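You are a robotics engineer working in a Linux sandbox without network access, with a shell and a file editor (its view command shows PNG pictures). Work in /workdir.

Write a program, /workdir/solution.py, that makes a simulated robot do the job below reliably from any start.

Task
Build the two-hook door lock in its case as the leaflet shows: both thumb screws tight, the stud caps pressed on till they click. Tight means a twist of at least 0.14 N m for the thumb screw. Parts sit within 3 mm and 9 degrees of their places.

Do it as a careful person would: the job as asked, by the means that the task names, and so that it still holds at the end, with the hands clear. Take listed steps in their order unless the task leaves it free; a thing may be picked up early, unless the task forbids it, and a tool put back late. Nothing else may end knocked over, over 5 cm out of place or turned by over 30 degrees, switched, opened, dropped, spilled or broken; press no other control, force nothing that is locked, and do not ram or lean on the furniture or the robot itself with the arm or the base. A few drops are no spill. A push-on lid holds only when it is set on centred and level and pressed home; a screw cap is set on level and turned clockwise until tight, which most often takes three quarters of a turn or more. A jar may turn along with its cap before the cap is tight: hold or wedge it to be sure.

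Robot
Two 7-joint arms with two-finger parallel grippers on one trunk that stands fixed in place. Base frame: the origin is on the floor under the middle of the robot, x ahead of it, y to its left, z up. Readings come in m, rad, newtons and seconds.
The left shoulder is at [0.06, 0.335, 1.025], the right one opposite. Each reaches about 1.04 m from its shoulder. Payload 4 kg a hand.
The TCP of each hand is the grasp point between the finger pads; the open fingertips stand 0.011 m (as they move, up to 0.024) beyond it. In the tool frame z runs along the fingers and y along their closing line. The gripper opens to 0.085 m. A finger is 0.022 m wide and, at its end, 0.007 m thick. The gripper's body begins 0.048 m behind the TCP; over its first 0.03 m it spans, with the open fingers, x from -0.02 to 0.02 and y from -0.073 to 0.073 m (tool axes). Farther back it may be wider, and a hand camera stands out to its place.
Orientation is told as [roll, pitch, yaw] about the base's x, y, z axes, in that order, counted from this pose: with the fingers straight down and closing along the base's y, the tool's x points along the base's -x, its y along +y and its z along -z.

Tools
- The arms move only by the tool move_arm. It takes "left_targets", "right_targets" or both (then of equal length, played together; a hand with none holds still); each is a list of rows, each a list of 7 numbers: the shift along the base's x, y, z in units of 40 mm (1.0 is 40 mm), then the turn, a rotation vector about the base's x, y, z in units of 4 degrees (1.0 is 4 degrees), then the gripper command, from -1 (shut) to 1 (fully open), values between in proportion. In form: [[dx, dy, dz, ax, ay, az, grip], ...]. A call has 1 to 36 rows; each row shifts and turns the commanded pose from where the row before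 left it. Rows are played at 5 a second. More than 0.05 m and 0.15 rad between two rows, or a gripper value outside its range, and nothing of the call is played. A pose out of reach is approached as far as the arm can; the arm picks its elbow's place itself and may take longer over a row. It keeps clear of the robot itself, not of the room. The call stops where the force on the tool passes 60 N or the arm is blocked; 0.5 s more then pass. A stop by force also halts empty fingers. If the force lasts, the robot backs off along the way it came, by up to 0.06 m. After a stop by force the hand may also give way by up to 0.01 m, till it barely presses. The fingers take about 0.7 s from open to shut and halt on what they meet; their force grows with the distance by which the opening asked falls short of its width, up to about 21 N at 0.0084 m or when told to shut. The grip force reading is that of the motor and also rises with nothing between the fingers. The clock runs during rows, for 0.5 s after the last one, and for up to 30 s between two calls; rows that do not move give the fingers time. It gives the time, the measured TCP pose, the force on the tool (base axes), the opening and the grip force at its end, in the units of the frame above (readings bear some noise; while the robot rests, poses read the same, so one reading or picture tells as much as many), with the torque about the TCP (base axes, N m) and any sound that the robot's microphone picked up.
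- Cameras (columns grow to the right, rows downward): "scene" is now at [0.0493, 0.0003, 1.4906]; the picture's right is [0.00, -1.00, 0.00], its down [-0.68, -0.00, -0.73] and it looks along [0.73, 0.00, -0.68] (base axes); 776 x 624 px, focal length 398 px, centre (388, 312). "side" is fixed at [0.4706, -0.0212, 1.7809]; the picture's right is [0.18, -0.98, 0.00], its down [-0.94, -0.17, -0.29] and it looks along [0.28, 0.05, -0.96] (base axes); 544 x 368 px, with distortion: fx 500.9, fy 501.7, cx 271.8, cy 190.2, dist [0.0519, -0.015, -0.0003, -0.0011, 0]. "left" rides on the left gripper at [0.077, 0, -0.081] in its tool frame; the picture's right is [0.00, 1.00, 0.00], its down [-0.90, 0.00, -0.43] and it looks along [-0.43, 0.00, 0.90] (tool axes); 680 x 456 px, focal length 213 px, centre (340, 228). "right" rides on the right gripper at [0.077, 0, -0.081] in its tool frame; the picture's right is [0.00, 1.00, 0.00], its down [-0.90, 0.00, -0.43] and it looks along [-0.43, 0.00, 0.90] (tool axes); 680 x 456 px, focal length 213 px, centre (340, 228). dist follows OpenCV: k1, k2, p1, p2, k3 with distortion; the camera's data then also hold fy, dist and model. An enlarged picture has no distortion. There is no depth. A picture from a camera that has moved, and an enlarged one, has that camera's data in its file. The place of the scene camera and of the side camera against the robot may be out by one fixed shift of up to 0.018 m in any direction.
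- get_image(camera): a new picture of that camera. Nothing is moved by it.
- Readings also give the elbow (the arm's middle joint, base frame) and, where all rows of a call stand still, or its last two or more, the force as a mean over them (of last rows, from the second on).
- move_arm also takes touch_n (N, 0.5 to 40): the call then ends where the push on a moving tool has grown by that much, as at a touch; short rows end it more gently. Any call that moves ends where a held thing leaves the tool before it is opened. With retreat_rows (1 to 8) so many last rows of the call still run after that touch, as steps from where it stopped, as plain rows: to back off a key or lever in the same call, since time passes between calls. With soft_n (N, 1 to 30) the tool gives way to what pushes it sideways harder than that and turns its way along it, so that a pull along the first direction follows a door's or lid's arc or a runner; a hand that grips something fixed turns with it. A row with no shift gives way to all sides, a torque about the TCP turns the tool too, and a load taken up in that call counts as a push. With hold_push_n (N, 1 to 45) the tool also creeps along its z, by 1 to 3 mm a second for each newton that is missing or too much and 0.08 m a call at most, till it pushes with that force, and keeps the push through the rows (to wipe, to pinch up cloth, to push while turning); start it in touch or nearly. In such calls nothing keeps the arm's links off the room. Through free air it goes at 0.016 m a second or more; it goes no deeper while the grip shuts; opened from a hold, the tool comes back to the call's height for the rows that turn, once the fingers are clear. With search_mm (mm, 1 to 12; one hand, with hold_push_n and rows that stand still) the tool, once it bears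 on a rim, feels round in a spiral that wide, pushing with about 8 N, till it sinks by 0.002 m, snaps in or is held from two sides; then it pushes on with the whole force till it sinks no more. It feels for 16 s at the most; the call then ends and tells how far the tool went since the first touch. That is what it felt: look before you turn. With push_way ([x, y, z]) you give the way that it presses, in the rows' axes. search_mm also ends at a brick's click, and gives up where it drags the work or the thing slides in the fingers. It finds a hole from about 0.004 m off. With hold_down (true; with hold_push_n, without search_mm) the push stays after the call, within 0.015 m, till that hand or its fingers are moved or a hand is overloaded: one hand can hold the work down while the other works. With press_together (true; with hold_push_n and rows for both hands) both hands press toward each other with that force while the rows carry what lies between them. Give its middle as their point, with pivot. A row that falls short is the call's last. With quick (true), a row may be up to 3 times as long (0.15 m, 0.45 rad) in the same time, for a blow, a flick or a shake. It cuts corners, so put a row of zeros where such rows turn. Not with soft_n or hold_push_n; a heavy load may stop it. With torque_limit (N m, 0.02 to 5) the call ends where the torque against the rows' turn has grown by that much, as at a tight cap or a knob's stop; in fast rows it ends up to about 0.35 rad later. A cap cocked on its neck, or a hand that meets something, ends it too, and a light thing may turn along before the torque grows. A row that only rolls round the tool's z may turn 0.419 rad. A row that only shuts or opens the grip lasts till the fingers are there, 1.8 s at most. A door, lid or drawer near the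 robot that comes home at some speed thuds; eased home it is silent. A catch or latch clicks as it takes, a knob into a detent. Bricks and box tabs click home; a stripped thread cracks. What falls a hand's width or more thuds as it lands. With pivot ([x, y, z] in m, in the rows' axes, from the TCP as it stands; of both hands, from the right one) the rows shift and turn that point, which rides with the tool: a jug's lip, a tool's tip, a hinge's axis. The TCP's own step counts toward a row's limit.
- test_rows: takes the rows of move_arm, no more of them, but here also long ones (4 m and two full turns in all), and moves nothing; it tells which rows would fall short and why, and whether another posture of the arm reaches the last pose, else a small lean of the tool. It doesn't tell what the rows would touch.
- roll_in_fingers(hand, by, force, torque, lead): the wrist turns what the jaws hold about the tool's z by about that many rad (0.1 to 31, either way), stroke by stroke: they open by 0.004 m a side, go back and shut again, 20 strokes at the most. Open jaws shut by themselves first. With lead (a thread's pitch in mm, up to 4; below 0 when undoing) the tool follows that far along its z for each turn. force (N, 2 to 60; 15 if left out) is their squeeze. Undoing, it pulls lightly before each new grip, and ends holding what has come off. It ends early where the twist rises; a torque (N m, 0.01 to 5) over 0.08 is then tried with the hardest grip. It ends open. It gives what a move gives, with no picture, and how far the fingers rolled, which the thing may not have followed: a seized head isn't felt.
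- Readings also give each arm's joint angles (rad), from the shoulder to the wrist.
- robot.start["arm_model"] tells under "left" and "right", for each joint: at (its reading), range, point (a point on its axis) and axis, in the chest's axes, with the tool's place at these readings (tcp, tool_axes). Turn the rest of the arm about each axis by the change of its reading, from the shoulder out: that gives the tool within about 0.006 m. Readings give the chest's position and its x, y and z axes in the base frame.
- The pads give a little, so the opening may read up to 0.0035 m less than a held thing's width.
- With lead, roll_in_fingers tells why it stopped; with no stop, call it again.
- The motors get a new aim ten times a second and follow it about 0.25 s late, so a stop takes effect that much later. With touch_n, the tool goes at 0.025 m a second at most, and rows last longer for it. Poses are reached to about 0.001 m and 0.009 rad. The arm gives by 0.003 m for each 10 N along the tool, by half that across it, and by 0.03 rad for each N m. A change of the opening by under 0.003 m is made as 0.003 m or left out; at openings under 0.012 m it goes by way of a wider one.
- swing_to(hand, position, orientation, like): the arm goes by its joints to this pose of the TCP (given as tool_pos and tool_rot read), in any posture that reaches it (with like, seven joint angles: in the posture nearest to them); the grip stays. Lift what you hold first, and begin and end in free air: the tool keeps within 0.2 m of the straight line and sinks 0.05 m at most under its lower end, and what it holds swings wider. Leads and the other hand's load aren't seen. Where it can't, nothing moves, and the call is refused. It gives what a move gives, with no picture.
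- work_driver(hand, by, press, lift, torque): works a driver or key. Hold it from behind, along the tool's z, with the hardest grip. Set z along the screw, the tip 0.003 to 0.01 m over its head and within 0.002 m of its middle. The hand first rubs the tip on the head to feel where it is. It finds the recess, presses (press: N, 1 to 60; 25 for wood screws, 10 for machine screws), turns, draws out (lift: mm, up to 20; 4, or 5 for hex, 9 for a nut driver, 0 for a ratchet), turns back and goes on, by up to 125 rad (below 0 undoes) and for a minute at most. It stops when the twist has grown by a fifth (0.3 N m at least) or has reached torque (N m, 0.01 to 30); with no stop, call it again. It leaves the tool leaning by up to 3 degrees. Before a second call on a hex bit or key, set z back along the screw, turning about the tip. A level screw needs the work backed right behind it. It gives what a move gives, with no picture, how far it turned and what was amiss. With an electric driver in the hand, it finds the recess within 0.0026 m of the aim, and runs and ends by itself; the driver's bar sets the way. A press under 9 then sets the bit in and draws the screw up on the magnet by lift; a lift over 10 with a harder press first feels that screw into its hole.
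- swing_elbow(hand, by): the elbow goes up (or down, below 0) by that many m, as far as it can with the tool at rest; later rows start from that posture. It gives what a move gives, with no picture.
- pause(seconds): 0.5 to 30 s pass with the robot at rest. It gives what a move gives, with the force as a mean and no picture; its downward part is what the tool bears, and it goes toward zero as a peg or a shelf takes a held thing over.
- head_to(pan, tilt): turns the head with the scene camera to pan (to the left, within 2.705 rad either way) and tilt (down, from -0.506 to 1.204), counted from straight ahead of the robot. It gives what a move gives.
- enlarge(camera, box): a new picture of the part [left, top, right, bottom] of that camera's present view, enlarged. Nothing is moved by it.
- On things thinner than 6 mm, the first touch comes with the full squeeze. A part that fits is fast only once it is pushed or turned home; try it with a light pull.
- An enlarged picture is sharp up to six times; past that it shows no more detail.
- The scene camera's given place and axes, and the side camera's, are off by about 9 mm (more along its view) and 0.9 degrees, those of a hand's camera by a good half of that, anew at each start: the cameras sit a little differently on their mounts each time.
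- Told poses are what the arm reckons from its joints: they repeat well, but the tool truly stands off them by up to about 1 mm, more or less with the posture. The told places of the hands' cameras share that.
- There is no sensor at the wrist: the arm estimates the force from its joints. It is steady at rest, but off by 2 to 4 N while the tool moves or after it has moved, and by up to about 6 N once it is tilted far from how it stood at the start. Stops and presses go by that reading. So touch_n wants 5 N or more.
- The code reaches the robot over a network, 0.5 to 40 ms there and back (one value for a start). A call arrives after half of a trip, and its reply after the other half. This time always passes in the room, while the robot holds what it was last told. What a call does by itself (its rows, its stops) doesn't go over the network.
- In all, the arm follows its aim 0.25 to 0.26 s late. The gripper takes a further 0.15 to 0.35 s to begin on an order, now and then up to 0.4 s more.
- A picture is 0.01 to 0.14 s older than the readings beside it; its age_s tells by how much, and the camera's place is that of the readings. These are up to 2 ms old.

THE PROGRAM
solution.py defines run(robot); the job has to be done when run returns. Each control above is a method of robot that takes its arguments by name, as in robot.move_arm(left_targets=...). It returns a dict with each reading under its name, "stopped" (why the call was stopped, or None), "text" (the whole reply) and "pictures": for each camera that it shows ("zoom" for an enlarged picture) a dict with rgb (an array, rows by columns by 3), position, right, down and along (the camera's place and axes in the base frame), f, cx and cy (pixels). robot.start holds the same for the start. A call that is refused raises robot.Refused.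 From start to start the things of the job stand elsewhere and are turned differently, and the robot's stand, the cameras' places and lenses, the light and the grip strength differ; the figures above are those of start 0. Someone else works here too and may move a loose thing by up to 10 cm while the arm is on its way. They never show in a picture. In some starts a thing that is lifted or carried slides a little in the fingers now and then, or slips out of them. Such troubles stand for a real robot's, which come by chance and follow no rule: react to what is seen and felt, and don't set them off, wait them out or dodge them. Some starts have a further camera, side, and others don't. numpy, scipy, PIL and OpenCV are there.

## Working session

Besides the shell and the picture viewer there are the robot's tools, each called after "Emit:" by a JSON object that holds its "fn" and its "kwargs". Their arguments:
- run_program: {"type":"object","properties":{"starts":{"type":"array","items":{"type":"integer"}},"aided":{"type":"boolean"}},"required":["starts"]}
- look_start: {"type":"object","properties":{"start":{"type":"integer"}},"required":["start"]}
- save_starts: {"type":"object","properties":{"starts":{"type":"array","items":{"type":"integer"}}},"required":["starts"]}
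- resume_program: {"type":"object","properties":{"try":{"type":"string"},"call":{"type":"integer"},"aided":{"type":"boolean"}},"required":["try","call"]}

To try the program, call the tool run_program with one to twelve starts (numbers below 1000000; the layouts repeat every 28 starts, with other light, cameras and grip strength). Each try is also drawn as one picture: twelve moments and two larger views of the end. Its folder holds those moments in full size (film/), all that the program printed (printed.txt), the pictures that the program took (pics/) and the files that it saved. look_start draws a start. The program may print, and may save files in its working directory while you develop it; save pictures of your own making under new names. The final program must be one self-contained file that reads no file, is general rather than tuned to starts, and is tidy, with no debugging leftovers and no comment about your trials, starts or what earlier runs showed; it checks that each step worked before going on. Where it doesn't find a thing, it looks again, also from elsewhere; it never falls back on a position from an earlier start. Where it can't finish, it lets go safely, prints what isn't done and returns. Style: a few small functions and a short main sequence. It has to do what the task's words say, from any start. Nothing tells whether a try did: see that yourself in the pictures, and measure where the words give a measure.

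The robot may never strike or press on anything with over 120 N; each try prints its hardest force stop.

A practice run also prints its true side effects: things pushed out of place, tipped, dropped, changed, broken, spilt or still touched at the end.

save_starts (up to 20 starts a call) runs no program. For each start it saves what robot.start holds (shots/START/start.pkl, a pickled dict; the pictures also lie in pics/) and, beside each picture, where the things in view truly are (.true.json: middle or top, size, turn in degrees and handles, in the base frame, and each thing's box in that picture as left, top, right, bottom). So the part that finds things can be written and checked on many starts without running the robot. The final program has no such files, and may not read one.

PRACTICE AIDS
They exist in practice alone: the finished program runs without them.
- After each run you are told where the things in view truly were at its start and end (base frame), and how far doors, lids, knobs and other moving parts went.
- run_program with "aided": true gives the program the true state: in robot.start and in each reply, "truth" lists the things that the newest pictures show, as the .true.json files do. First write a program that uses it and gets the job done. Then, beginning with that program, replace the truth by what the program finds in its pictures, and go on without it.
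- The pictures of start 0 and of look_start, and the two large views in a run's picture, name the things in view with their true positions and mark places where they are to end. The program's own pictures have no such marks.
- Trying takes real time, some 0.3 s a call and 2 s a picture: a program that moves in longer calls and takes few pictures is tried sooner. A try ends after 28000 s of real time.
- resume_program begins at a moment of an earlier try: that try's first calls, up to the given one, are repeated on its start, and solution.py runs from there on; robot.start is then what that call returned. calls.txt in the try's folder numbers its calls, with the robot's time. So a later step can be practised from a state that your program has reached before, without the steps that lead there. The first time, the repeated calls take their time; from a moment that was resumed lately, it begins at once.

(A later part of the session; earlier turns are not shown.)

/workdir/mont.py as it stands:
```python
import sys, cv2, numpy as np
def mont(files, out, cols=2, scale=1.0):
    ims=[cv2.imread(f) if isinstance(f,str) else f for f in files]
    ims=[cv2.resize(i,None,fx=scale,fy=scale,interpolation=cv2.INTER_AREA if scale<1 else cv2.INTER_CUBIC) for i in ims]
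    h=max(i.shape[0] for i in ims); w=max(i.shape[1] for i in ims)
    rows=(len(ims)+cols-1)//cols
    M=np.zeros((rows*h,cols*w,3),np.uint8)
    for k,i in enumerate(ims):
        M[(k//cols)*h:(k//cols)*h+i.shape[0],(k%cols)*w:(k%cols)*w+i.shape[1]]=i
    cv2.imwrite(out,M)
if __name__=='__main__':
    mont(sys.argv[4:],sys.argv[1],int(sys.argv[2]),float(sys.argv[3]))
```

```bash
cd /workdir && cat dev/harness.py dev/mock.py dev/ed.py dev/lg.sh; ls dev runs
```

```text
import pickle as _pk, json as _js, glob as _gl, os as _os, time as _tm, sys, traceback
np.set_printoptions(suppress=True,linewidth=200,precision=2)
_N=[0]
def start_no(): return int(_os.getcwd().split('start')[-1].split('_')[0])
def overlay(v,items,tag,others=()):
    im=v.rgb[:,:,::-1].clip(0,255).astype(np.uint8).copy()
    for shape,T in items:
        c=contour(shape,T,v,others,spacing=5,most=900)
        for u,o in zip(v.project(c.points),c.outline): cv2.circle(im,tuple(np.round(u*16).astype(int)),12,(255,0,255) if o else (255,200,0),-1,cv2.LINE_AA,4)
    cv2.putText(im,tag,(4,16),0,.55,(0,0,255),2); cv2.imwrite(f'o{_N[0]:03d}.jpg',im)
def sp(T): return f"{T[:3,3].round(1)} {turn_vector(T).round(1)}"
_LOG=open('log.txt','w'); _T=[0]; _CALLS=[0]; _B=[None]; _R=[None]
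def log(*a): _flush(); print(f'{_T[0]:.0f}s c{_CALLS[0]} o{_N[0]}',*a,file=_LOG,flush=True)
class _Robot:
    def __init__(s,r): s._r=r; s.start=r.start; s.Refused=r.Refused
    def __getattr__(s,n):
        f=getattr(s._r,n)
        def g(**a):
            _flush(); _CALLS[0]+=1
            r=f(**a)
            if 'time_s' in r:
                _T[0]=r['time_s']; _R[0]=r
                if r['right_elbow'][1]<-.5 or r['left_elbow'][1]>.5: log('  ELBOW',r['left_elbow'],r['right_elbow'])
            if n not in('enlarge','get_image'):
                extra=[l for l in r['text'].splitlines() if not l.startswith(('left_','right_','time_s','chest','head')) and 'joints allow' not in l and 'changed by as much as was asked' not in l and not('touch_n' in a and 'touch' in l)]
                if extra: log('  text:',n,' | '.join(extra)[:300])
            return r
        return g
def _name(shape): return [(_name(s),T) for s,T in shape.bodies] if isinstance(shape,Assembly) else [k for k,s in SHAPES.items() if s is shape][0]
def _dumpview(v): return dict(rgb=cv2.imencode('.jpg',(v.rgb*.7).clip(0,255).astype(np.uint8),[1,95])[1],f=v.f,centre=v.centre,camera=v.camera,tool=v.tool,boxes=v.boxes)
_fit=fit; _PEND=[]
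def _flush():
    if not _PEND: return
    P=_PEND[:]; _PEND.clear(); who,shape,guess,spread,v,others,f=max(P,key=lambda p:p[-1].support if len(P)<14 else p[-1].evidence); _N[0]+=1
    name=_name(shape); short=name if isinstance(name,str) else 'lock'
    overlay(v,[(shape,f.pose)],f'{_N[0]} {who} {short} {f.support:.2f}',others)
    _pk.dump(dict(name=name,who=who,guess=guess,spread=spread,found=f.pose,others=[(_name(o),T) for o,T in others],**_dumpview(v)),open(f'f{_N[0]:03d}.pkl','wb'))
    show=P if len(P)<4 else [P[0],(who,shape,P[0][2],spread,v,others,f)]
    fr=v.tool[:3,:3].T if who=='locate_in_hand' else np.eye(3)
    log('   fit',who,short,' | '.join(f'{p[-1].support:.2f} {(offset(p[-1].pose,p[2]).reshape(2,3)@fr.T).ravel().round(1)}' for p in show))
def fit(shape,guess,spread,views,others=()):
    f=_fit(shape,guess,spread,views,others); fr=sys._getframe(1)
    while fr.f_code.co_name.startswith('<') or fr.f_code.co_name in('near','best_fit'): fr=fr.f_back
    if shape is OPEN_FINGERS:
        if len(views)==3: log('   gauge',f'{f.support:.2f}')
    elif views[0].size[0]==680: _PEND.append((fr.f_code.co_name,shape,guess,spread,views[0],others,f))
    return f
def _wrap(owner,name,before=None,after=None):
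    g=globals(); old=getattr(owner,name) if owner else g[name]
    def new(*a,**k):
        if before: before(*a,**k)
        r=old(*a,**k)
        if after: after(r,*a,**k)
        return r
    setattr(owner,name,new) if owner else g.__setitem__(name,new)
_GOAL=[None]
def _rel(h):
    o=offset(h.tool,_GOAL[0]).reshape(2,3); return (o@(_B[0].site[:3,:3] if _B[0].site is not None else np.eye(3))).ravel().round(1)
_wrap(Bench,'pick',lambda b,t,*a:log('PICK',t.kind.name,sp(t.pose)),lambda p,b,t,goals,e:log('  picked',p.hand.side,p.hold.grip.width,f'open {p.hand.opening:.1f} cost {p.cost:.1f} stance',p.hand.stance(p.hand.tool).round(),'goal',sp(goals[p.goal])))
_wrap(Bench,'reach_down',lambda b,h,g:setattr(h,'lv0',h.level),lambda r,b,h,g:log('   reach',r,f'level {h.lv0:.1f}->{h.level:.1f} gap {tip_height(g,h.opening):.1f} off',offset(h.tool,g).round(1)))
_wrap(Bench,'set_down',lambda b,h,s:log('  SETDOWN',h.load.thing.kind.name,sp(s)))
_wrap(None,'press_home',lambda h,g:(_GOAL.__setitem__(0,g),log('   touch',h.load.thing.kind.name,_rel(h),f'level {h.level:.1f}')),lambda r,h,g:log('   pressed',r,_rel(h),_R[0][h.side+'_force']))
_wrap(None,'inspect',None,lambda r,b,h,t,s,**k:log('  VERIFY',t.kind.name,f'{r[0].support:.2f}',offset(inv(b.site)@r[0].pose,s).round(1),'level',offset(inv(b.site)@r[1],s)[[0,1,5]].round(1)))
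def _rolled(r,h,control,**a):
    if control=='roll_in_fingers': log('   rolled',a['by'],a['torque'],h.tool[:3,3].round(1),r[h.side+'_moment'],r.get('truth') and 'T')
_wrap(Hand,'call',None,_rolled)
_SV=[0]
def _scanned(scans,b):
    _SV[0]+=1; _pk.dump(dict(views=[_dumpview(s.view) for s in scans],state=_state(b,0)),open(f's{_CALLS[0]:04d}.pkl','wb'))
_wrap(Bench,'scan_table',None,_scanned)
_wrap(None,'find_things',None,lambda r,s,w,k:log('SURVEY wanted',len(w) if len(w)>6 else [x.name for x in w],'found',len(r) if len(r)>6 else [(t.kind.name,sp(t.pose)) for t in r]))
def _state(b,step):
    return dict(start=start_no(),time=_T[0],calls=_CALLS[0],step=step,hands=[{k:v for k,v in h.__dict__.items() if k not in('robot','load')} for h in b.hands],
        things=[dict(t.__dict__,kind=t.kind.name) for t in b.things],table=b.table.__dict__ if b.table else None,
        rest={k:v for k,v in b.__dict__.items() if k not in('hands','things','table')})
def _restore(b,d):
    for h,x in zip(b.hands,d['hands']): h.__dict__.update(x)
    b.things=[Thing(**dict(t,kind=KINDS[t['kind']])) for t in d['things']]
    if d['table']: b.table=Table.__new__(Table); b.table.__dict__.update(d['table'])
    b.__dict__.update(d['rest']); _CALLS[0]=d['calls']; _T[0]=d['time']; _STEP[1]=d['step']
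_STEP=[0,0]; _init=Bench.__init__
def _init2(self,robot):
    t=robot.start['time_s']; _B[0]=self
    if 'left_tool_pos' not in robot.start or 'chest position' not in robot.start: robot.start.update(robot.pause(seconds=.5))
    _init(self,robot)
    if t==0: return
    for f in sorted(_gl.glob(f'/workdir/runs/*_start{start_no()}*/ck_*.pkl'))[::-1]:
        d=_pk.load(open(f,'rb'))
        if 'step' in d and abs(d['time']-t)<.6 and np.allclose([h['tool'][:2,3] for h in d['hands']],[1000*np.array(robot.start[s+'_tool_pos'][:2]) for s in('left','right')],atol=.5): _restore(self,d); log('resumed',f); return
    raise SystemExit('no checkpoint at %s'%t)
Bench.__init__=_init2
_persist=persist; _STOP=[999]
def persist(bench,step,*a):
    _STEP[0]+=1
    if _STEP[0]<_STEP[1]: return True
    if _STEP[0]>_STOP[0] and step is not withdraw: return False
    _pk.dump(_state(bench,_STEP[0]),open(f'ck_{_CALLS[0]:04d}.pkl','wb')); log('STEP',_STEP[0],step.__name__,*a[:1])
    return _persist(bench,step,*a)
_Trouble=Trouble.__init__
def _tr(self,*a): _Trouble(self,*a); log('TROUBLE',*a)
Trouble.__init__=_tr
_run=run
def run(robot):
    t=_tm.time()
    try: _run(_Robot(robot))
    except Exception: log(traceback.format_exc()); print('EXC',traceback.format_exc()[-300:])
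    log('END real',round(_tm.time()-t),'cpu',round(_tm.process_time()))
import sys; sys.path.insert(0,'/workdir/dev')
for f in sorted(__import__('glob').glob('/workdir/src/*.py')): exec(compile(open(f).read(),f,'exec'))
import pickle,time
np.set_printoptions(suppress=True,linewidth=200,precision=1)
FOUND=pickle.load(open('/workdir/dev/found.pkl','rb')); MOUNT=pickle.load(open('/workdir/dev/mounts.pkl','rb'))
G={}
class Fake:
    class Refused(Exception): pass
    def __init__(s):
        s.T={'left':tool_pose(431,160,1064,0),'right':tool_pose(500,-200,1013,0)}; s.o={'left':85.2,'right':85.2}; s.t=0; s.start=s.reply(); s.start['chest position']=[0,0,1.025]; s.hits=set()
    def reply(s,**k):
        r=dict(stopped=None); r.update(k)
        for side,T in s.T.items():
            r[side+'_tool_pos']=T[:3,3]/1e3; r[side+'_tool_rot']=Rotation.from_matrix(T[:3,:3]@DOWN).as_euler('xyz'); r[side+'_opening']=s.o[side]/1e3; r[side+'_joint angles']=[0]*7
        return r
    def check(s,side):
        b=G['bench']; h=b.hands[side=='right']; T=s.T[side]
        if not b.table or T[2,3]>TABLE+330: return
        for name,p in [(t.kind.name,t.skin) for t in b.things if norm(t.middle[:2]-T[:2,3])<300]+[('leaflet',b.table.backdrop)]:
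            q=apply(inv(T),p)
            for i,(lo,hi) in enumerate(gripper_boxes(s.o[side])):
                if np.all((q>lo+.3)&(q<hi-.3),1).any(): s.hits.add((name,i))
            if h.load and name!='leaflet':
                sh=h.load.thing.kind.shape; c=np.round((apply(inv(T@h.load.held),p)-sh.corner)/VOXEL).astype(int); c=c[np.all((c>=0)&(c<sh.core.shape),1)]
                if len(c) and sh.core[c[:,0],c[:,1],c[:,2]].sum()>3: s.hits.add((name,h.load.thing.kind.name))
        if tip_height(T,s.o[side])<-.3: s.hits.add(('table',0))
    def move_arm(s,left_targets=None,right_targets=None,**k):
        side='left' if left_targets else 'right'; rows=left_targets or right_targets; assert len(rows)<=36
        for r in rows:
            st=np.array(r[:6])*ROW_UNITS; assert norm(st[:3])<=50 and norm(st[3:])<=8.6,st; assert -1<=r[6]<=1
            s.T[side]=nudge(s.T[side],st); s.o[side]=(r[6]+1)/2*85.2 or G['width']; s.t+=.2
            if CHECK and norm(st)>0: s.check(side)
        s.t+=.5
        return s.reply(**({'heard':'snap'} if k.get('hold_push_n',0)>25 else {}))
    def swing_to(s,hand,position,orientation,like):
        s.T[hand]=tool_pose(*np.array(position)*1e3,np.degrees(orientation[2])); s.t+=5; return s.reply()
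    def roll_in_fingers(s,hand,**k): s.o[hand]=29.6; return s.reply(stopped='rose to the torque asked for')
def fit(shape,guess,spread,views,others=()): return Fit(guess,.8,100)
Hand.look=lambda *a:None
def gauge(h): h.mount=MOUNT[0,h.side]
Hand.gauge_camera=gauge
_feel=Hand.feel
def feel(h,down,stride=2.):
    who=sys._getframe(1).f_code.co_name
    _feel(h,down-{'reach_down':6*(stride==2),'set_down':5,'insert':4}[who],stride); return stride==2
Hand.feel=feel
def survey(b,afresh=False):
    if b.table: return
    th,top,leaf=FOUND[G['k']]; b.things=[Thing(KINDS[n],T) for n,T in th]; b.table=Table.__new__(Table); b.table.top,b.table.backdrop=top.copy(),leaf
Bench.survey=survey
_grip=Bench.grip
def grip(b,t,p):
    G['width']=p.hold.grip.width; s=p.hand.stance(t.pose@p.tool); G['out'].append(f"{t.kind.name[:4]}:{p.hand.side[0]}{p.hold.grip.width:g}/{s[4]:.0f}/{p.cost:.0f}"); _grip(b,t,p)
Bench.grip=grip
_sd=Bench.set_down
def sd(b,h,spot): G['out'][-1]+='>TABLE'+('' if spot[2,2]>.99 else '(lying)'); _sd(b,h,spot)
Bench.set_down=sd
_bi=Bench.__init__
def bi(b,r): _bi(b,r); G['bench']=b
Bench.__init__=bi
_tg=tighten
def tighten(b,s): G['width']=19.8; _tg(b,s)
CHECK=True
if __name__=='__main__':
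    for k in [int(a) for a in sys.argv[1:]] or FOUND:
        G.update(k=k,out=[]); r=Fake(); t0=time.time(); run(r); b=G['bench']
        print(k,'site',b.site[:2,3],f'{bearing(b.site[:,0]):.0f}',' '.join(G['out']),f'robot {r.t:.0f}s cpu {time.time()-t0:.0f}s',r.hits)
def sub(f,a,b,n=1):
    f='/workdir/src/'+f; s=open(f).read(); assert s.count(a)>=1,(f,a); open(f,'w').write(s.replace(a,b) if n==0 else s.replace(a,b,n))
#!/bin/sh
# lg.sh run-dir... : short log
for d in "$@"; do echo "== $d"; grep -v '^ *File\|^    \|~~~\|CHECKPOINT\|keys:' $d/log.txt | cut -c1-${W:-200}; done
dev:
ba.py
ck.py
ed.py
ex1.py
ex2.py
ex3.py
ex4.py
ex5.py
ex6.py
ex7.py
exlib.py
exp1.py
exp2.py
exp3.py
found.pkl
harness.py
he.py
he0.pkl
he1.pkl
lg.sh
lib.py
meas.py
mock.py
mounts.pkl
pm.py
rect.py
refit.py
rig.py
rigfit.py
show.py
spy.py
sv.py
t_bias.py
t_cal.py
t_cal2.py
t_cyl.py
t_fall.py
t_ov.py
t_plan.py
t_rs.py
t_rs2.py
t_sc.py
t_sv.py
t_wall.py
t_wall2.py
t_wall3.py

runs:
002_start0
003_start0
004_start0
005_start0
005_start1
005_start2
005_start3
006_start0
006_start1
006_start2
006_start3
007_start0
007_start1
007_start10
007_start13
007_start2
007_start3
007_start4
007_start5
007_start6
007_start7
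007_start8
007_start9
008_start0
009_start3
009_start4
010_start1
010_start2
010_start3
010_start4
011_start3
012_start1
012_start2
012_start3
012_start4
013_start1
014_start1
015_start1
015_start2
015_start6
015_start8
016_start8
017_start6
018_start6
019_start6
```

View /workdir/start0/pics/000_scene.png

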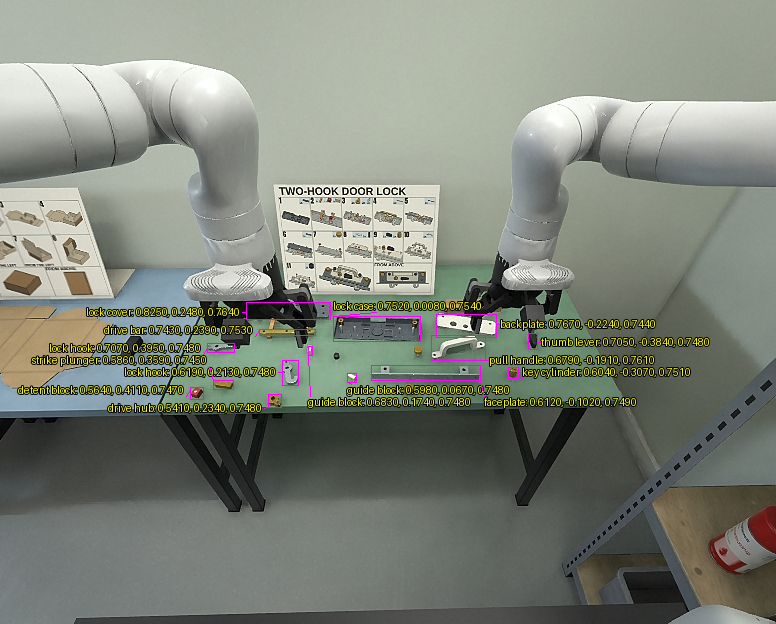

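```bash
cd /workdir && cat dev/refit.py dev/t_fall.py; ls runs/015_start1 | head -30; W=220 dev/lg.sh runs/015_start6 | grep -v "   fit" | head -150
```

```text
import sys,pickle,glob; sys.path.insert(0,'/workdir/dev')
from lib import *
def shape_of(n): return SHAPES[n] if isinstance(n,str) else Assembly([(SHAPES[k],T) for k,T in n])
def view_of(d): return View(cv2.imdecode(d['rgb'],1).astype(np.float32)/.7,d['f'],d['centre'],d['camera'],d['tool'],d['boxes'])
def load(f):
    d=pickle.load(open(f,'rb')); d['view']=view_of(d); d['others']=[(shape_of(n),T) for n,T in d['others']]; d['shape']=shape_of(d['name'])
    return d
import sys; sys.path.insert(0,'/workdir/dev')
from mock import *
import mock
# every kind in every fallen rest at a few places: can it be examined and fetched?
mock.CHECK=True
rng=np.random.default_rng(int(sys.argv[1]))
for name in sys.argv[2:] or [n for n,k in KINDS.items() if k.falls]:
    kind=KINDS[name]; idx=[p[0] for p in LEAFLET].index(name)
    for ri,rest in enumerate(kind.rests[1:],1):
      for rep in range(2):
        G.update(k=3,out=[]); r=Fake(); b=Bench(r); get_ready(b); b.survey(); b.site=pose((600,0,TABLE),100)
        case=named(b.things,'case')[0]; case.pose,case.seat=b.site,np.eye(4)
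        for n,*s in LEAFLET[:idx]:
            t=named(b.loose,n)[0]; t.seat=pose(s); t.pose=b.site@t.seat
        t=named(b.loose,name)[0]
        for o in named(b.loose,name)[1:]: b.things.remove(o)
        spots,c=clear_spots(b.table,kind,rest,b.taken(t)); t.pose=spots[rng.choice(np.flatnonzero(c<3))]@pose(); t0=time.time()
        ex=best_plan(b.hands,t,[t.pose],[0],b.obstacles(t)) is not None; at=t.pose[:2,3].round()
        try: fit_part(b,*LEAFLET[idx]); res='ok'
        except Trouble as e: res=str(e)
        print(name,ri,at,'' if ex else 'NOEXAM',res,' '.join(G['out']),f'{time.time()-t0:.0f}s',r.hits-{('stand','spindle')} or '')
calls.txt
ck_0000.pkl
ck_0015.pkl
ck_0039.pkl
ck_0093.pkl
ck_0116.pkl
ck_0159.pkl
ck_0238.pkl
ck_0262.pkl
ck_0286.pkl
ck_0305.pkl
ck_0587.pkl
ck_0610.pkl
ck_0633.pkl
ck_0660.pkl
ck_0682.pkl
ck_0706.pkl
ck_0739.pkl
ck_0764.pkl
ck_0783.pkl
ck_1182.pkl
ck_1205.pkl
ck_1235.pkl
ck_1257.pkl
ck_1516.pkl
f001.pkl
f002.pkl
f003.pkl
f004.pkl
f005.pkl
== runs/015_start6
0s c0 o0 STEP 1 get_ready
7s c1 o0   ELBOW [0.2039, 0.4149, 1.411] [0.2371, -0.5069, 1.3629]
18s c7 o0    gauge 0.87
32s c15 o0    gauge 0.82
32s c15 o0 STEP 2 survey
55s c39 o0 SURVEY wanted 22 found 22
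55s c39 o0 STEP 3 set_up_case
55s c39 o0 STEP 4 fit_part plunger
55s c39 o0 PICK plunger [ 606.5 -129.1  740. ] [  0.    0.  145.1]
86s c46 o1    reach True level 0.0->-1.4 gap 4.7 off [-0.1 -0.5 -0.2  0.  -0.2  0.3]
89s c48 o1   picked right 12 open 12.1 cost 1.5 stance [ 605. -128.  805. -305.   -0.   -0.] goal [ 673.4 -172.   743. ] [  0.    0.  -87.7]
104s c55 o3    touch plunger [-0.1 -0.   1.1 -0.  -0.   0. ] level -1.6
105s c56 o3    pressed True [-0.2  0.1  1.   0.1 -0.   0. ] [-6.8, -2.3, 12.8]
111s c61 o5   VERIFY plunger 0.61 [ 0.3 -0.1  0.4 -0.3 -0.1  0.1] level [ 0.3 -0.3  0.1]
111s c61 o5 STEP 5 fit_part detent
111s c61 o5 PICK detent [564.9 268.6 740. ] [  0.    0.  148.5]
130s c70 o6    reach True level 0.0->-2.1 gap 6.6 off [-0.6  0.4 -0.5 -0.1 -0.1  0. ]
133s c72 o6   picked left 16 open 16.1 cost 11.0 stance [559. 255. 807. 238.  40.   0.] goal [ 685.7 -229.   743. ] [ 0.   0.  92.4]
148s c82 o8    touch detent [ 0.5 -0.3  4.5  0.4  0.2  0.2] level -0.4
149s c83 o8    pressed False [ 1.2 -0.2  2.2  0.5 -0.2  0.2] [-6.2, 6.3, 11.0]
159s c92 o10    touch detent [ 0.5 -0.3  1.8 -0.  -0.2 -0.4] level -0.5
161s c93 o10    pressed True [ 0.8 -0.2  1.5  0.4 -0.4 -0.2] [-7.0, 5.2, 11.5]
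166s c98 o12   VERIFY detent 0.81 [ 0.4 -0.3  1.5  0.1  0.2 -0.2] level [ 0.4 -0.3 -0. ]
166s c98 o12 STEP 6 fit_part guide
166s c98 o12 PICK guide [498.2 -54.1 740. ] [ 0.  0. 87.]
191s c108 o13    reach True level -1.8->-1.3 gap 4.4 off [ 0.2 -0.1 -0.1  0.   0.2  0.1]
194s c110 o13   picked right 18 open 18.0 cost 2.2 stance [ 489.  -50.  805. -183.    0.    0.] goal [ 717.3 -168.4  743. ] [ 0.   0.  92.2]
205s c117 o15    touch guide [-0.1 -0.3  1.5  0.   0.  -0.1] level -1.7
206s c118 o15    pressed True [-0.2 -0.   1.4  0.1  0.  -0.1] [-6.1, -1.8, 11.9]
211s c123 o17   VERIFY guide 0.77 [ 0.   0.4  0.3 -0.  -0.  -0.2] level [ 0.   0.2 -0.2]
211s c123 o17 STEP 7 fit_part guide
211s c123 o17 PICK guide [645.7 199.6 740. ] [  0.    0.  105.6]
220s c128 o18    reach True level -1.8->-3.1 gap 2.9 off [-0.  -0.4  0.5  0.1 -0.1 -0.3]
223s c130 o18   picked right 18 open 18.0 cost 7.1 stance [ 628.  196.  804. -164.   20.   -0.] goal [ 720.3 -230.9  743. ] [ 0.   0.  92.3]
230s c135 o20    touch guide [-0.3  0.3 17.2  0.   0.1 -0.3] level -2.2
232s c136 o20    pressed False [-0.5  0.   3.7  0.   0.1 -0.3] [0.7, 1.1, 2.6]
244s c147 o22    touch guide [-0.5  0.5 17.  -0.2 -0.4  0. ] level -2.2
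246s c148 o22    pressed False [-0.7  0.5  3.6 -0.2 -0.4  0.1] [-0.8, -0.8, 1.2]
256s c157 o24    touch guide [-0.8  0.7 17.7  0.5  0.  -0.1] level -2.3
257s c158 o24    pressed False [-1.   1.7 17.4  0.7  0.   0. ] [-4.4, 1.3, 13.0]
273s c170 o26    touch guide [ 0.5  0.   0.6  0.4 -0.3  0. ] level -2.2
273s c170 o26    pressed True [ 0.5  0.   0.6  0.4 -0.3  0. ] [-1.2, 1.5, 3.2]
276s c174 o28   VERIFY guide 0.76 [ 0.5 -0.6  0.5  0.2  0.1 -0.4] level [ 0.6 -0.7 -0.4]
276s c174 o28 STEP 8 fit_part hub
276s c174 o28 PICK hub [536.3 203.7 740. ] [ 0.   0.  75.3]
298s c183 o29    reach True level -2.1->-1.7 gap 5.6 off [-0.1  0.3  0.3 -0.4  0.2  0.1]
301s c185 o29   picked right 23.8 open 23.9 cost 5.8 stance [531. 204. 805. -14.   0.  -0.] goal [ 690.2 -200.3  743. ] [  0.    0.  -87.7]
324s c197 o31    touch hub [-0.5 -0.   2.9 -0.3  0.2  0.3] level -1.7
326s c198 o31    pressed False [-1.   1.   2.2 -0.1 -0.1  0.3] [-4.5, 1.7, 11.3]
334s c206 o33    touch hub [-0.5  0.7  2.4  0.1 -0.4 -0.2] level -1.9
336s c207 o33    pressed False [-0.4  1.2  2.1  0.1 -0.3 -0.1] [-1.6, -0.3, 12.4]
343s c214 o35    touch hub [ 0.   0.4  2.5  0.2 -0.1 -0.1] level -1.9
345s c215 o35    pressed False [-0.2  0.6  2.1  0.1 -0.4 -0.1] [-2.4, 0.7, 11.3]
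354s c223 o37    touch hub [-0.6  0.3  1.6  0.4 -0.3 -0.1] level -2.0
355s c224 o37    pressed True [-0.7  0.7  1.1  0.6 -0.4 -0.1] [-2.4, 0.9, 12.7]
361s c229 o39   VERIFY hub 0.79 [-0.1 -0.2  0.1 -0.4 -0.   0. ] level [-0.1 -0.2  0. ]
361s c229 o39 STEP 9 fit_part hook
361s c229 o39 PICK hook [531.7 120.3 740. ] [ 0.   0.  12.6]
375s c236 o40    reach True level -1.9->-1.4 gap 3.5 off [ 0.4  0.5  0.2  0.2  0.2 -0.2]
379s c238 o40   picked right 22 open 22.0 cost 2.0 stance [532. 122. 804. -77.   0.  -0.] goal [ 687.7 -142.2  743. ] [  0.    0.  -87.7]
395s c247 o42    touch hook [-0.1  0.4 -0.1  0.1 -0.2 -0.2] level -2.0
395s c247 o42    pressed True [-0.1  0.4 -0.1  0.1 -0.2 -0.2] [-1.2, 1.3, 2.7]
398s c251 o44   VERIFY hook 0.72 [-0.1  0.6  0.2 -0.2  0.1 -0.1] level [-0.1  0.4 -0.1]
398s c251 o44 STEP 10 fit_part hook
398s c251 o44 PICK hook [ 778.5 -102.   740. ] [0.  0.  9.7]
405s c255 o45    reach True level -1.8->-1.8 gap 11.4 off [-0.   0.1 -0.6  0.2 -0.1  0. ]
408s c257 o45   picked right 5 open 4.7 cost 12.3 stance [ 774.  -86.  812. -170.   20.   -0.] goal [ 692.4 -258.1  743. ] [  0.    0.  -87.7]
423s c264 o47    touch hook [ 0.2  0.4 -0.5 -0.  -0.2  0.1] level -1.9
423s c264 o47    pressed True [ 0.2  0.4 -0.5 -0.  -0.2  0.1] [-0.1, 0.4, 3.6]
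426s c268 o49   VERIFY hook 0.69 [-0.   0.3  0.2  0.2  0.9 -0. ] level [0.  0.2 0.1]
426s c268 o49 STEP 11 fit_part bar
426s c268 o49 PICK bar [684.4  92.4 751.8] [-0.3 -0.6 81.2]
447s c276 o50    reach True level -1.9->-2.7 gap 13.2 off [ 0.6  0.5 -0.6 -0.2  0.   0. ]
450s c278 o50   text: move_arm stopped in row 5 (right hand): the held thing left the tool; the commanded pose is now the measured one
450s c278 o50 TROUBLE the bar slipped out of the fingers
482s c306 o50 SURVEY wanted ['bar', 'rack'] found [('bar', '[695.6  95.3 741.6] [ -3.5  -3.5 127.1]'), ('rack', '[736.3  85.1 740. ] [ 0.   0.  81.4]')]
490s c309 o51 PICK bar [693.   93.2 747.9] [ -8.4  -0.8 125.7]
497s c314 o52    reach True level 0.0->-0.5 gap 7.7 off [0.1 0.2 0.1 0.1 0.  0.1]
500s c316 o52   picked left 13 open 13.3 cost 4.6 stance [690.  94. 809. 126.   6.  -4.] goal [600. 100. 740.] [ 0.  0. 90.]
500s c316 o52   SETDOWN bar [600. 100. 740.] [ 0.  0. 90.]
510s c322 o53 PICK bar [600.3 100.3 740. ] [ 0.  0. 90.]
538s c332 o54    reach True level 0.0->-1.8 gap 3.4 off [ 0.6  0.2 -0.3 -0.1  0.1 -0.1]
541s c334 o54   picked right 13 open 12.7 cost 1.9 stance [ 601.  102.  804. -270.   -0.    0.] goal [ 707.6 -199.   752. ] [  0.    0.  -87.7]
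562s c342 o56    touch bar [-0.2  0.2  2.4 -0.1  0.   0. ] level -1.9
564s c343 o56    pressed False [-0.2  0.5  2.4  0.1  0.   0. ] [-2.3, 2.3, 12.1]
578s c355 o58    touch bar [-0.5  0.4  1.   0.2  0.1  0.1] level -1.7
580s c356 o58    pressed True [-0.6  0.4  1.   0.4  0.1  0.1] [-4.5, 0.9, 11.0]
585s c361 o60   VERIFY bar 0.79 [-0.3  0.4  0.7 -0.  -0.1 -0. ] level [-0.1  0.4 -0. ]
585s c361 o60 STEP 12 fit_part faceplate
585s c361 o60 PICK faceplate [ 553.4 -157.8  740. ] [  0.    0.  -87.8]
616s c370 o61    reach True level -1.9->-1.3 gap 3.9 off [ 0.1  0.3  0.  -0.1  0.2 -0.1]
619s c372 o61   picked right 4 open 3.7 cost 1.4 stance [ 535. -156.  804.  -88.   -0.   -0.] goal [ 684.5 -200.4  743. ] [  0.    0.  -87.6]
627s c377 o63    touch faceplate [-0.1 -0.3 -0.2  0.2  0.1  0.1] level -1.8
627s c377 o63    pressed True [-0.1 -0.3 -0.2  0.2  0.1  0.1] [-0.6, 0.4, 1.1]
630s c381 o65   VERIFY faceplate 0.95 [ 0.2  0.   0.1  0.1 -0.   0. ] level [0.2 0.  0. ]
630s c381 o65 STEP 13 fit_part cover
630s c381 o65 PICK cover [760.6  80.9 751.9] [ -0.3   0.1 -98.8]
643s c387 o66    reach True level -1.9->-1.9 gap 16.3 off [-0.1 -0.6 -0.3 -0.1 -0.  -0.1]
646s c389 o66   picked right 6 open 5.9 cost 11.8 stance [ 760.   16.  817. -159.   19.    0.] goal [ 697.9 -199.9  761. ] [  0.    0.  -87.5]
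655s c395 o68    touch cover [-0.3  0.5  0.4  0.1 -0.   0.1] level -1.9
655s c395 o68    pressed True [-0.3  0.5  0.4  0.1 -0.   0.1] [-1.7, 0.9, 0.4]
659s c399 o70   VERIFY cover 0.85 [-0.5  1.4  0.8  0.   0.1  0.7] level [-1.2  1.2  0.8]
659s c399 o70 STEP 14 fit_part screw
659s c399 o70 PICK screw [ 607.5 -205.4  740. ] [ 0.   0.  14.7]
668s c405 o71    reach True level -1.2->-1.4 gap 9.0 off [ 0.5 -0.3 -0.3  0.1 -0.1 -0. ]
672s c407 o71   picked right 19.8 open 19.5 cost 1.4 stance [ 607. -202.  809. -137.    0.    0.] goal [ 708.5 -102.4  756.2] [ 0.   0.  32.5]
679s c413 o73    touch screw [ 0.3  0.5  3.   0.2 -0.3  0.2] level -2.0
681s c414 o73    pressed True [ 0.6  0.1  0.1  0.2 -0.3  0.2] [-4.7, -3.7, 11.3]
685s c419 o75   VERIFY screw 0.69 [-0.6  0.   0.2  0.1  0.3  0.6] level [-0.4 -0.1  0.6]
685s c419 o75 STEP 15 fit_part screw
685s c419 o75 PICK screw [ 754.9 -356.7  740. ] [ 0.  0. 15.]
694s c423 o76    reach True level -2.2->-2.2 gap 10.3 off [-0.8 -0.2 -0.3  0.1 -0.  -0.1]
698s c425 o76   picked right 19.8 open 20.1 cost 1.9 stance [ 749. -354.  810. -196.   -0.   -0.] goal [ 717.9 -294.4  756.2] [  0.    0.  122.8]
711s c432 o78    touch screw [ 0.4 -0.2  3.9 -0.1 -0.   0.1] level -1.6
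713s c433 o78    pressed True [ 0.4 -0.3  0.8 -0.1  0.1  0.1] [-4.4, 1.1, 9.1]
718s c438 o80   VERIFY screw 0.72 [-0.7  1.7  0.7  0.2  0.1  0.6] level [-0.4  1.7  0.7]
718s c438 o80 STEP 16 tighten_screws
732s c444 o81    reach True level -1.3->-1.3 gap 32.6 off [-0.5 -0.2 -0.  -0.1  0.1 -0. ]
795s c447 o81   text: roll_in_fingers fingers rolled: 14.486 | strokes: 6
795s c447 o81    rolled 31 0.22 [ 716.7 -295.1  795.6] [-0.5, 0.04, -0.03] None
866s c448 o81   text: roll_in_fingers fingers rolled: 15.708 | strokes: 6
866s c448 o81    rolled 31 0.22 [ 715.7 -295.1  794.1] [-0.02, -0.18, -0.05] None
925s c449 o81   text: roll_in_fingers fingers rolled: 7.871 | strokes: 6 | stopped: the twist at the wrist rose to the torque asked for
925s c449 o81    rolled 31 0.22 [ 716.1 -295.6  793.9] [-0.29, 0.02, -0.1] None
940s c450 o81   text: roll_in_fingers fingers rolled: 1.1 | strokes: 2 | stopped: the twist at the wrist rose to the torque asked for
940s c450 o81    rolled 1.5 0.22 [ 716.2 -295.2  793.9] [-0.22, -0.23, 0.0] None
944s c454 o83   VERIFY screw 0.72 [-0.8  2.5  0.1  0.2  0.3  0.7] level [-0.7  2.4  0.7]
957s c461 o84    reach True level -1.7->-1.7 gap 32.5 off [ 0.2 -0.  -0.5 -0.1 -0.1  0.1]
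1022s c464 o84   text: roll_in_fingers fingers rolled: 16.232 | strokes: 6
1022s c464 o84    rolled 31 0.22 [ 708.4 -103.5  793.3] [-0.02, -0.24, -0.08] None
1093s c465 o84   text: roll_in_fingers fingers rolled: 15.708 | strokes: 6
1093s c465 o84    rolled 31 0.22 [ 708.8 -103.1  791.9] [-0.08, -0.14, 0.03] None
1133s c466 o84   text: roll_in_fingers fingers rolled: 5.812 | strokes: 4 | stopped: the twist at the wrist rose to the torque asked for
1133s c466 o84    rolled 31 0.22 [ 708.3 -103.6  791.7] [-0.29, -0.29, 0.04] None
1145s c467 o84   text: roll_in_fingers fingers rolled: 0.035 | strokes: 2 | stopped: the twist at the wrist rose to the torque asked for
1145s c467 o84    rolled 1.5 0.22 [ 708.3 -103.7  791.7] [-0.29, -0.11, -0.06] None
1148s c471 o86   VERIFY screw 0.78 [-1.  -0.1  0.1 -0.   0.2  0.7] level [-1.  -0.1  0.9]
1148s c471 o86 STEP 17 fit_part backplate
1148s c471 o86 PICK backplate [ 720.4 -430.   740. ] [ -0.   -0.  -96.2]
1169s c478 o87    reach True level -1.7->-1.7 gap 2.9 off [-0.4 -0.  -0.   0.   0.  -0.3]
1172s c480 o87   picked right 48 open 48.0 cost 1.4 stance [ 720. -429.  798.  -96.    0.    0.] goal [ 701.  -198.6  764. ] [  0.    0.  -87.5]
1184s c488 o89    touch backplate [ 0.1 -0.  12.9  0.3 -0.1 -0. ] level -1.9
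1186s c489 o89    pressed True [-0.1  0.2  0.4  0.3 -0.1 -0. ] [0.3, 0.6, 3.7]
1189s c493 o91   VERIFY backplate 0.84 [-1.1  1.4  0.9  0.2 -0.2  0.7] level [-0.9  1.4  0.7]
1189s c493 o91 STEP 18 fit_part spindle
1189s c493 o91 PICK spindle [ 786.8 -455.1  744. ] [ 0.   0.  89.7]
1202s c500 o92    reach True level -1.9->-1.9 gap 35.8 off [-0.1 -0.2  0.3  0.1  0.1 -0.3]
1205s c502 o92   picked right 8 open 8.1 cost 2.6 stance [ 780. -455.  837. -180.   10.   -0.] goal [ 690.  -200.7  743. ] [  -0.    -0.  -178.2]
1228s c514 o94    touch spindle [-0.3  0.1 -0.7 -0.2  0.1 -0.2] level -2.2
```

```bash
cd /workdir && python mont.py tmp/lv.png 4 0.6 runs/015_start1/o142.jpg runs/015_start8/o023.jpg runs/015_start8/o066.jpg runs/015_start8/o151.jpg runs/015_start8/o155.jpg runs/015_start1/o138.jpg runs/015_start1/o161.jpg runs/015_start1/o169.jpg; W=200 dev/lg.sh runs/015_start1 | sed -n '/STEP 19/,/STEP 20/p' | grep -v "   fit" | head -90
```

```text
1715s c783 o136 STEP 19 fit_part lever
1715s c783 o136 PICK lever [ 544.8 -361.8  740. ] [ 0.   0.  50.6]
1743s c792 o137    reach True level -1.1->0.0 gap 1.5 off [ 0.3 -0.1 -0.3  0.   0.  -0.3]
1746s c794 o137   picked right 19 open 18.8 cost 1.4 stance [ 546. -361.  801. -310.    0.    0.] goal [555.1  50.  773. ] [ 0.  0. 90.]
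1748s c795 o137   text: move_arm stopped in row 5 (right hand): the held thing left the tool; the commanded pose is now the measured one
1748s c795 o137 TROUBLE the lever slipped out of the fingers
1776s c821 o137 SURVEY wanted ['lever'] found [('lever', '[ 525.7 -264.9  756. ] [176.1 -37.3  -0. ]')]
1780s c823 o138 PICK lever [ 525.2 -264.1  756.4] [176.3 -36.4  -0. ]
1802s c831 o139    reach True level 0.0->-2.1 gap 3.1 off [-0.3 -0.2 -0.1 -0.1  0.   0.1]
1805s c833 o139   picked right 40.5 open 40.0 cost 33.6 stance [ 543. -249.  798. -294.   60.   -0.] goal [ 550.  -260.   749.4] [-90.4  -9.2  23.5]
1805s c833 o139   SETDOWN lever [ 550.  -260.   749.4] [-90.4  -9.2  23.5]
1821s c841 o140 PICK lever [ 550.2 -259.9  749.4] [-90.4  -9.2  23.5]
1832s c846 o141    reach True level -2.1->-1.9 gap 0.6 off [ 0.7  0.1  0.3  0.  -0.3  0.4]
1835s c848 o141   picked right 40.5 open 40.4 cost 13.2 stance [ 554. -231.  800. -245.   60.   11.] goal [ 550. -260.  740.] [0. 0. 0.]
1835s c848 o141   SETDOWN lever [ 550. -260.  740.] [0. 0. 0.]
1839s c849 o141   text: move_arm stopped in row 15 (right hand): the held thing left the tool; the commanded pose is now the measured one
1839s c849 o141 TROUBLE the lever slipped out of the fingers
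1875s c879 o141 SURVEY wanted ['lever'] found [('lever', '[ 512.9 -211.4  740. ] [ 0.   0.  10.4]')]
1880s c881 o142 PICK lever [ 513.2 -210.3  756.2] [179.3  16.    0. ]
1900s c888 o143    reach True level 0.0->-1.9 gap 5.4 off [ 0.9 -0.  -0.3  0.   0.   0. ]
1904s c890 o143   picked right 40.5 open 40.4 cost 33.6 stance [ 520. -191.  803.  -80.  -30.   -0.] goal [ 670.  -170.   749.4] [ -11.6  113.7 -110.4]
1904s c890 o143   SETDOWN lever [ 670.  -170.   749.4] [ -11.6  113.7 -110.4]
1925s c898 o144 PICK lever [ 670.8 -170.3  749.4] [ -11.6  113.7 -110.4]
1939s c904 o145    reach True level -1.9->-1.5 gap 1.7 off [-0.3 -0.  -0.6  0.4  0.  -0.1]
1942s c906 o145   picked right 40.5 open 40.0 cost 15.6 stance [ 665. -196.  804. -247.  -30.  -10.] goal [ 700. -170.  740.] [  -0.   -0. -150.]
1942s c906 o145   SETDOWN lever [ 700. -170.  740.] [  -0.   -0. -150.]
1954s c912 o146 PICK lever [ 700.1 -169.9  740. ] [  -0.   -0. -150.]
1970s c919 o147    reach True level -1.5->-0.1 gap 1.6 off [-0.2  0.1 -0.2  0.3  0.3  0.2]
1973s c921 o147   picked right 19 open 18.8 cost 1.4 stance [ 701. -170.  802. -150.   -0.   -0.] goal [555.1  50.  773. ] [ 0.  0. 90.]
1994s c932 o149    touch lever [ 1.2 -0.4 13.8  0.2 -0.1  0.2] level -0.8
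1996s c933 o149    pressed False [ 2.2 -1.6 13.3 -0.2 -0.3  0.2] [-2.3, -0.3, 11.6]
2004s c941 o151    touch lever [ 0.7 -0.9 13.2 -0.2 -0.2  0.3] level -1.1
2006s c942 o151    pressed False [ 1.5 -1.6 13.1 -0.5 -0.6  0.3] [-1.3, 1.3, 11.5]
2016s c951 o153    touch lever [ 0.7 -0.4 13.3  0.   0.1 -0.1] level -0.9
2017s c952 o153    pressed False [ 1.9 -1.7 13.2 -0.2 -0.1  0. ] [-2.4, 0.7, 12.4]
2026s c960 o155    touch lever [ 0.2 -0.4 13.5  0.  -0.2  0.1] level -0.8
2027s c961 o155    pressed False [ 1.  -1.3 13.6 -0.2 -0.5  0.1] [-2.7, 0.5, 12.0]
2039s c971 o157    touch lever [ 0.6 -0.2 13.6 -0.3 -0.   0. ] level -1.0
2040s c972 o157    pressed False [ 1.  -1.4 13.5 -0.5 -0.4  0. ] [-3.2, 0.0, 11.5]
2054s c984 o159    touch lever [-0.1 -0.2 13.8 -0.1 -0.3  0.1] level -0.8
2056s c985 o159    pressed False [ 0.7 -1.3 13.7 -0.2 -0.5  0.2] [-3.3, 0.8, 12.6]
2058s c987 o159 TROUBLE the lever does not go in
2058s c987 o159   SETDOWN lever [670.  10. 740.] [  -0.   -0. -120.]
2094s c1017 o160 SURVEY wanted 7 found 7
2160s c1039 o165 PICK lever [668.4  10.4 756.2] [  89.9 -155.9   -0. ]
2188s c1049 o166    reach True level 0.0->-0.1 gap 1.8 off [-0.1 -0.5 -0.1  0.1  0.1  0.1]
2191s c1051 o166   picked left 19 open 18.8 cost 41.9 stance [668.  10. 801.  60.  -0.   0.] goal [670.  10. 756.] [173.9 -46.6  -0. ]
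2191s c1051 o166   SETDOWN lever [670.  10. 756.] [173.9 -46.6  -0. ]
2206s c1059 o167 PICK lever [670.7  10.  756. ] [173.9 -46.6  -0. ]
2232s c1067 o168    reach True level 0.0->-2.0 gap 5.6 off [-0.3  0.4  0.  -0.1  0.2  0.3]
2236s c1069 o168   picked right 40.5 open 40.4 cost 33.1 stance [ 672.  -11.  804. -300.  -30.    0.] goal [700.  -20.  749.4] [-20.3 125.6 127.3]
2236s c1069 o168   SETDOWN lever [700.  -20.  749.4] [-20.3 125.6 127.3]
2252s c1072 o168   text: move_arm heard: thud | stopped in row 4 (right hand): the held thing left the tool; the commanded pose is now the measured one
2252s c1072 o168 TROUBLE the lever slipped out of the fingers
2278s c1098 o168 SURVEY wanted ['lever'] found [('lever', '[636.6  -0.3 756. ] [  8.3 179.8   0. ]')]
2292s c1102 o169 PICK lever [636.   -0.4 756.4] [  7.9 179.8   0. ]
2321s c1112 o170    reach True level 0.0->-0.2 gap 2.0 off [-0.3  0.3  0.  -0.  -0.1 -0. ]
2325s c1114 o170   picked left 19 open 18.8 cost 42.1 stance [636.   0. 802. 175.   0.   0.] goal [670.  10. 756.] [173.9  46.6   0. ]
2325s c1114 o170   SETDOWN lever [670.  10. 756.] [173.9  46.6   0. ]
2343s c1122 o171 PICK lever [670.3  10.2 756. ] [173.9  46.6   0. ]
2369s c1129 o172    reach True level -0.2->-1.9 gap 5.5 off [ 0.4 -0.4 -0.3 -0.3 -0.1  0.1]
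2372s c1131 o172   picked left 40.5 open 40.4 cost 33.0 stance [672.  30. 804. 300. -30.  -0.] goal [700.   40.  749.4] [ -20.3 -125.6  127.3]
2372s c1131 o172   SETDOWN lever [700.   40.  749.4] [ -20.3 -125.6  127.3]
2398s c1139 o173 PICK lever [700.4  40.6 749.4] [ -20.3 -125.6  127.3]
2424s c1149 o174    reach True level 0.0->-1.2 gap 0.6 off [0.4 0.2 0.1 0.2 0.3 0.1]
2427s c1151 o174   picked right 40.5 open 40.4 cost 13.2 stance [685.  17. 800. -95.  60.  11.] goal [700.  70. 740.] [  0.   0. -30.]
2427s c1151 o174   SETDOWN lever [700.  70. 740.] [  0.   0. -30.]
2452s c1159 o175 PICK lever [699.8  70.8 740. ] [  0.   0. -30.]
2477s c1167 o176    reach True level -1.9->0.1 gap 1.0 off [ 0.1 -0.2  0.3 -0.1  0.1  0. ]
2480s c1169 o176   picked left 19 open 18.8 cost 1.4 stance [700.  72. 801. 151.  -0.   0.] goal [555.2  49.8 773. ] [ 0.   0.  89.8]
2495s c1176 o178    touch lever [-0.1 -0.4  1.1 -0.4 -0.  -0.1] level -0.4
2496s c1177 o178    pressed True [-0.4 -0.8  1.  -0.6  0.2 -0.1] [-2.7, 0.1, 10.7]
2501s c1182 o180   VERIFY lever 0.83 [-0.4 -1.1  0.5 -0.1  0.   0.5] level [-0.6 -1.1  0.5]
2501s c1182 o180 STEP 20 fit_part cylinder
```

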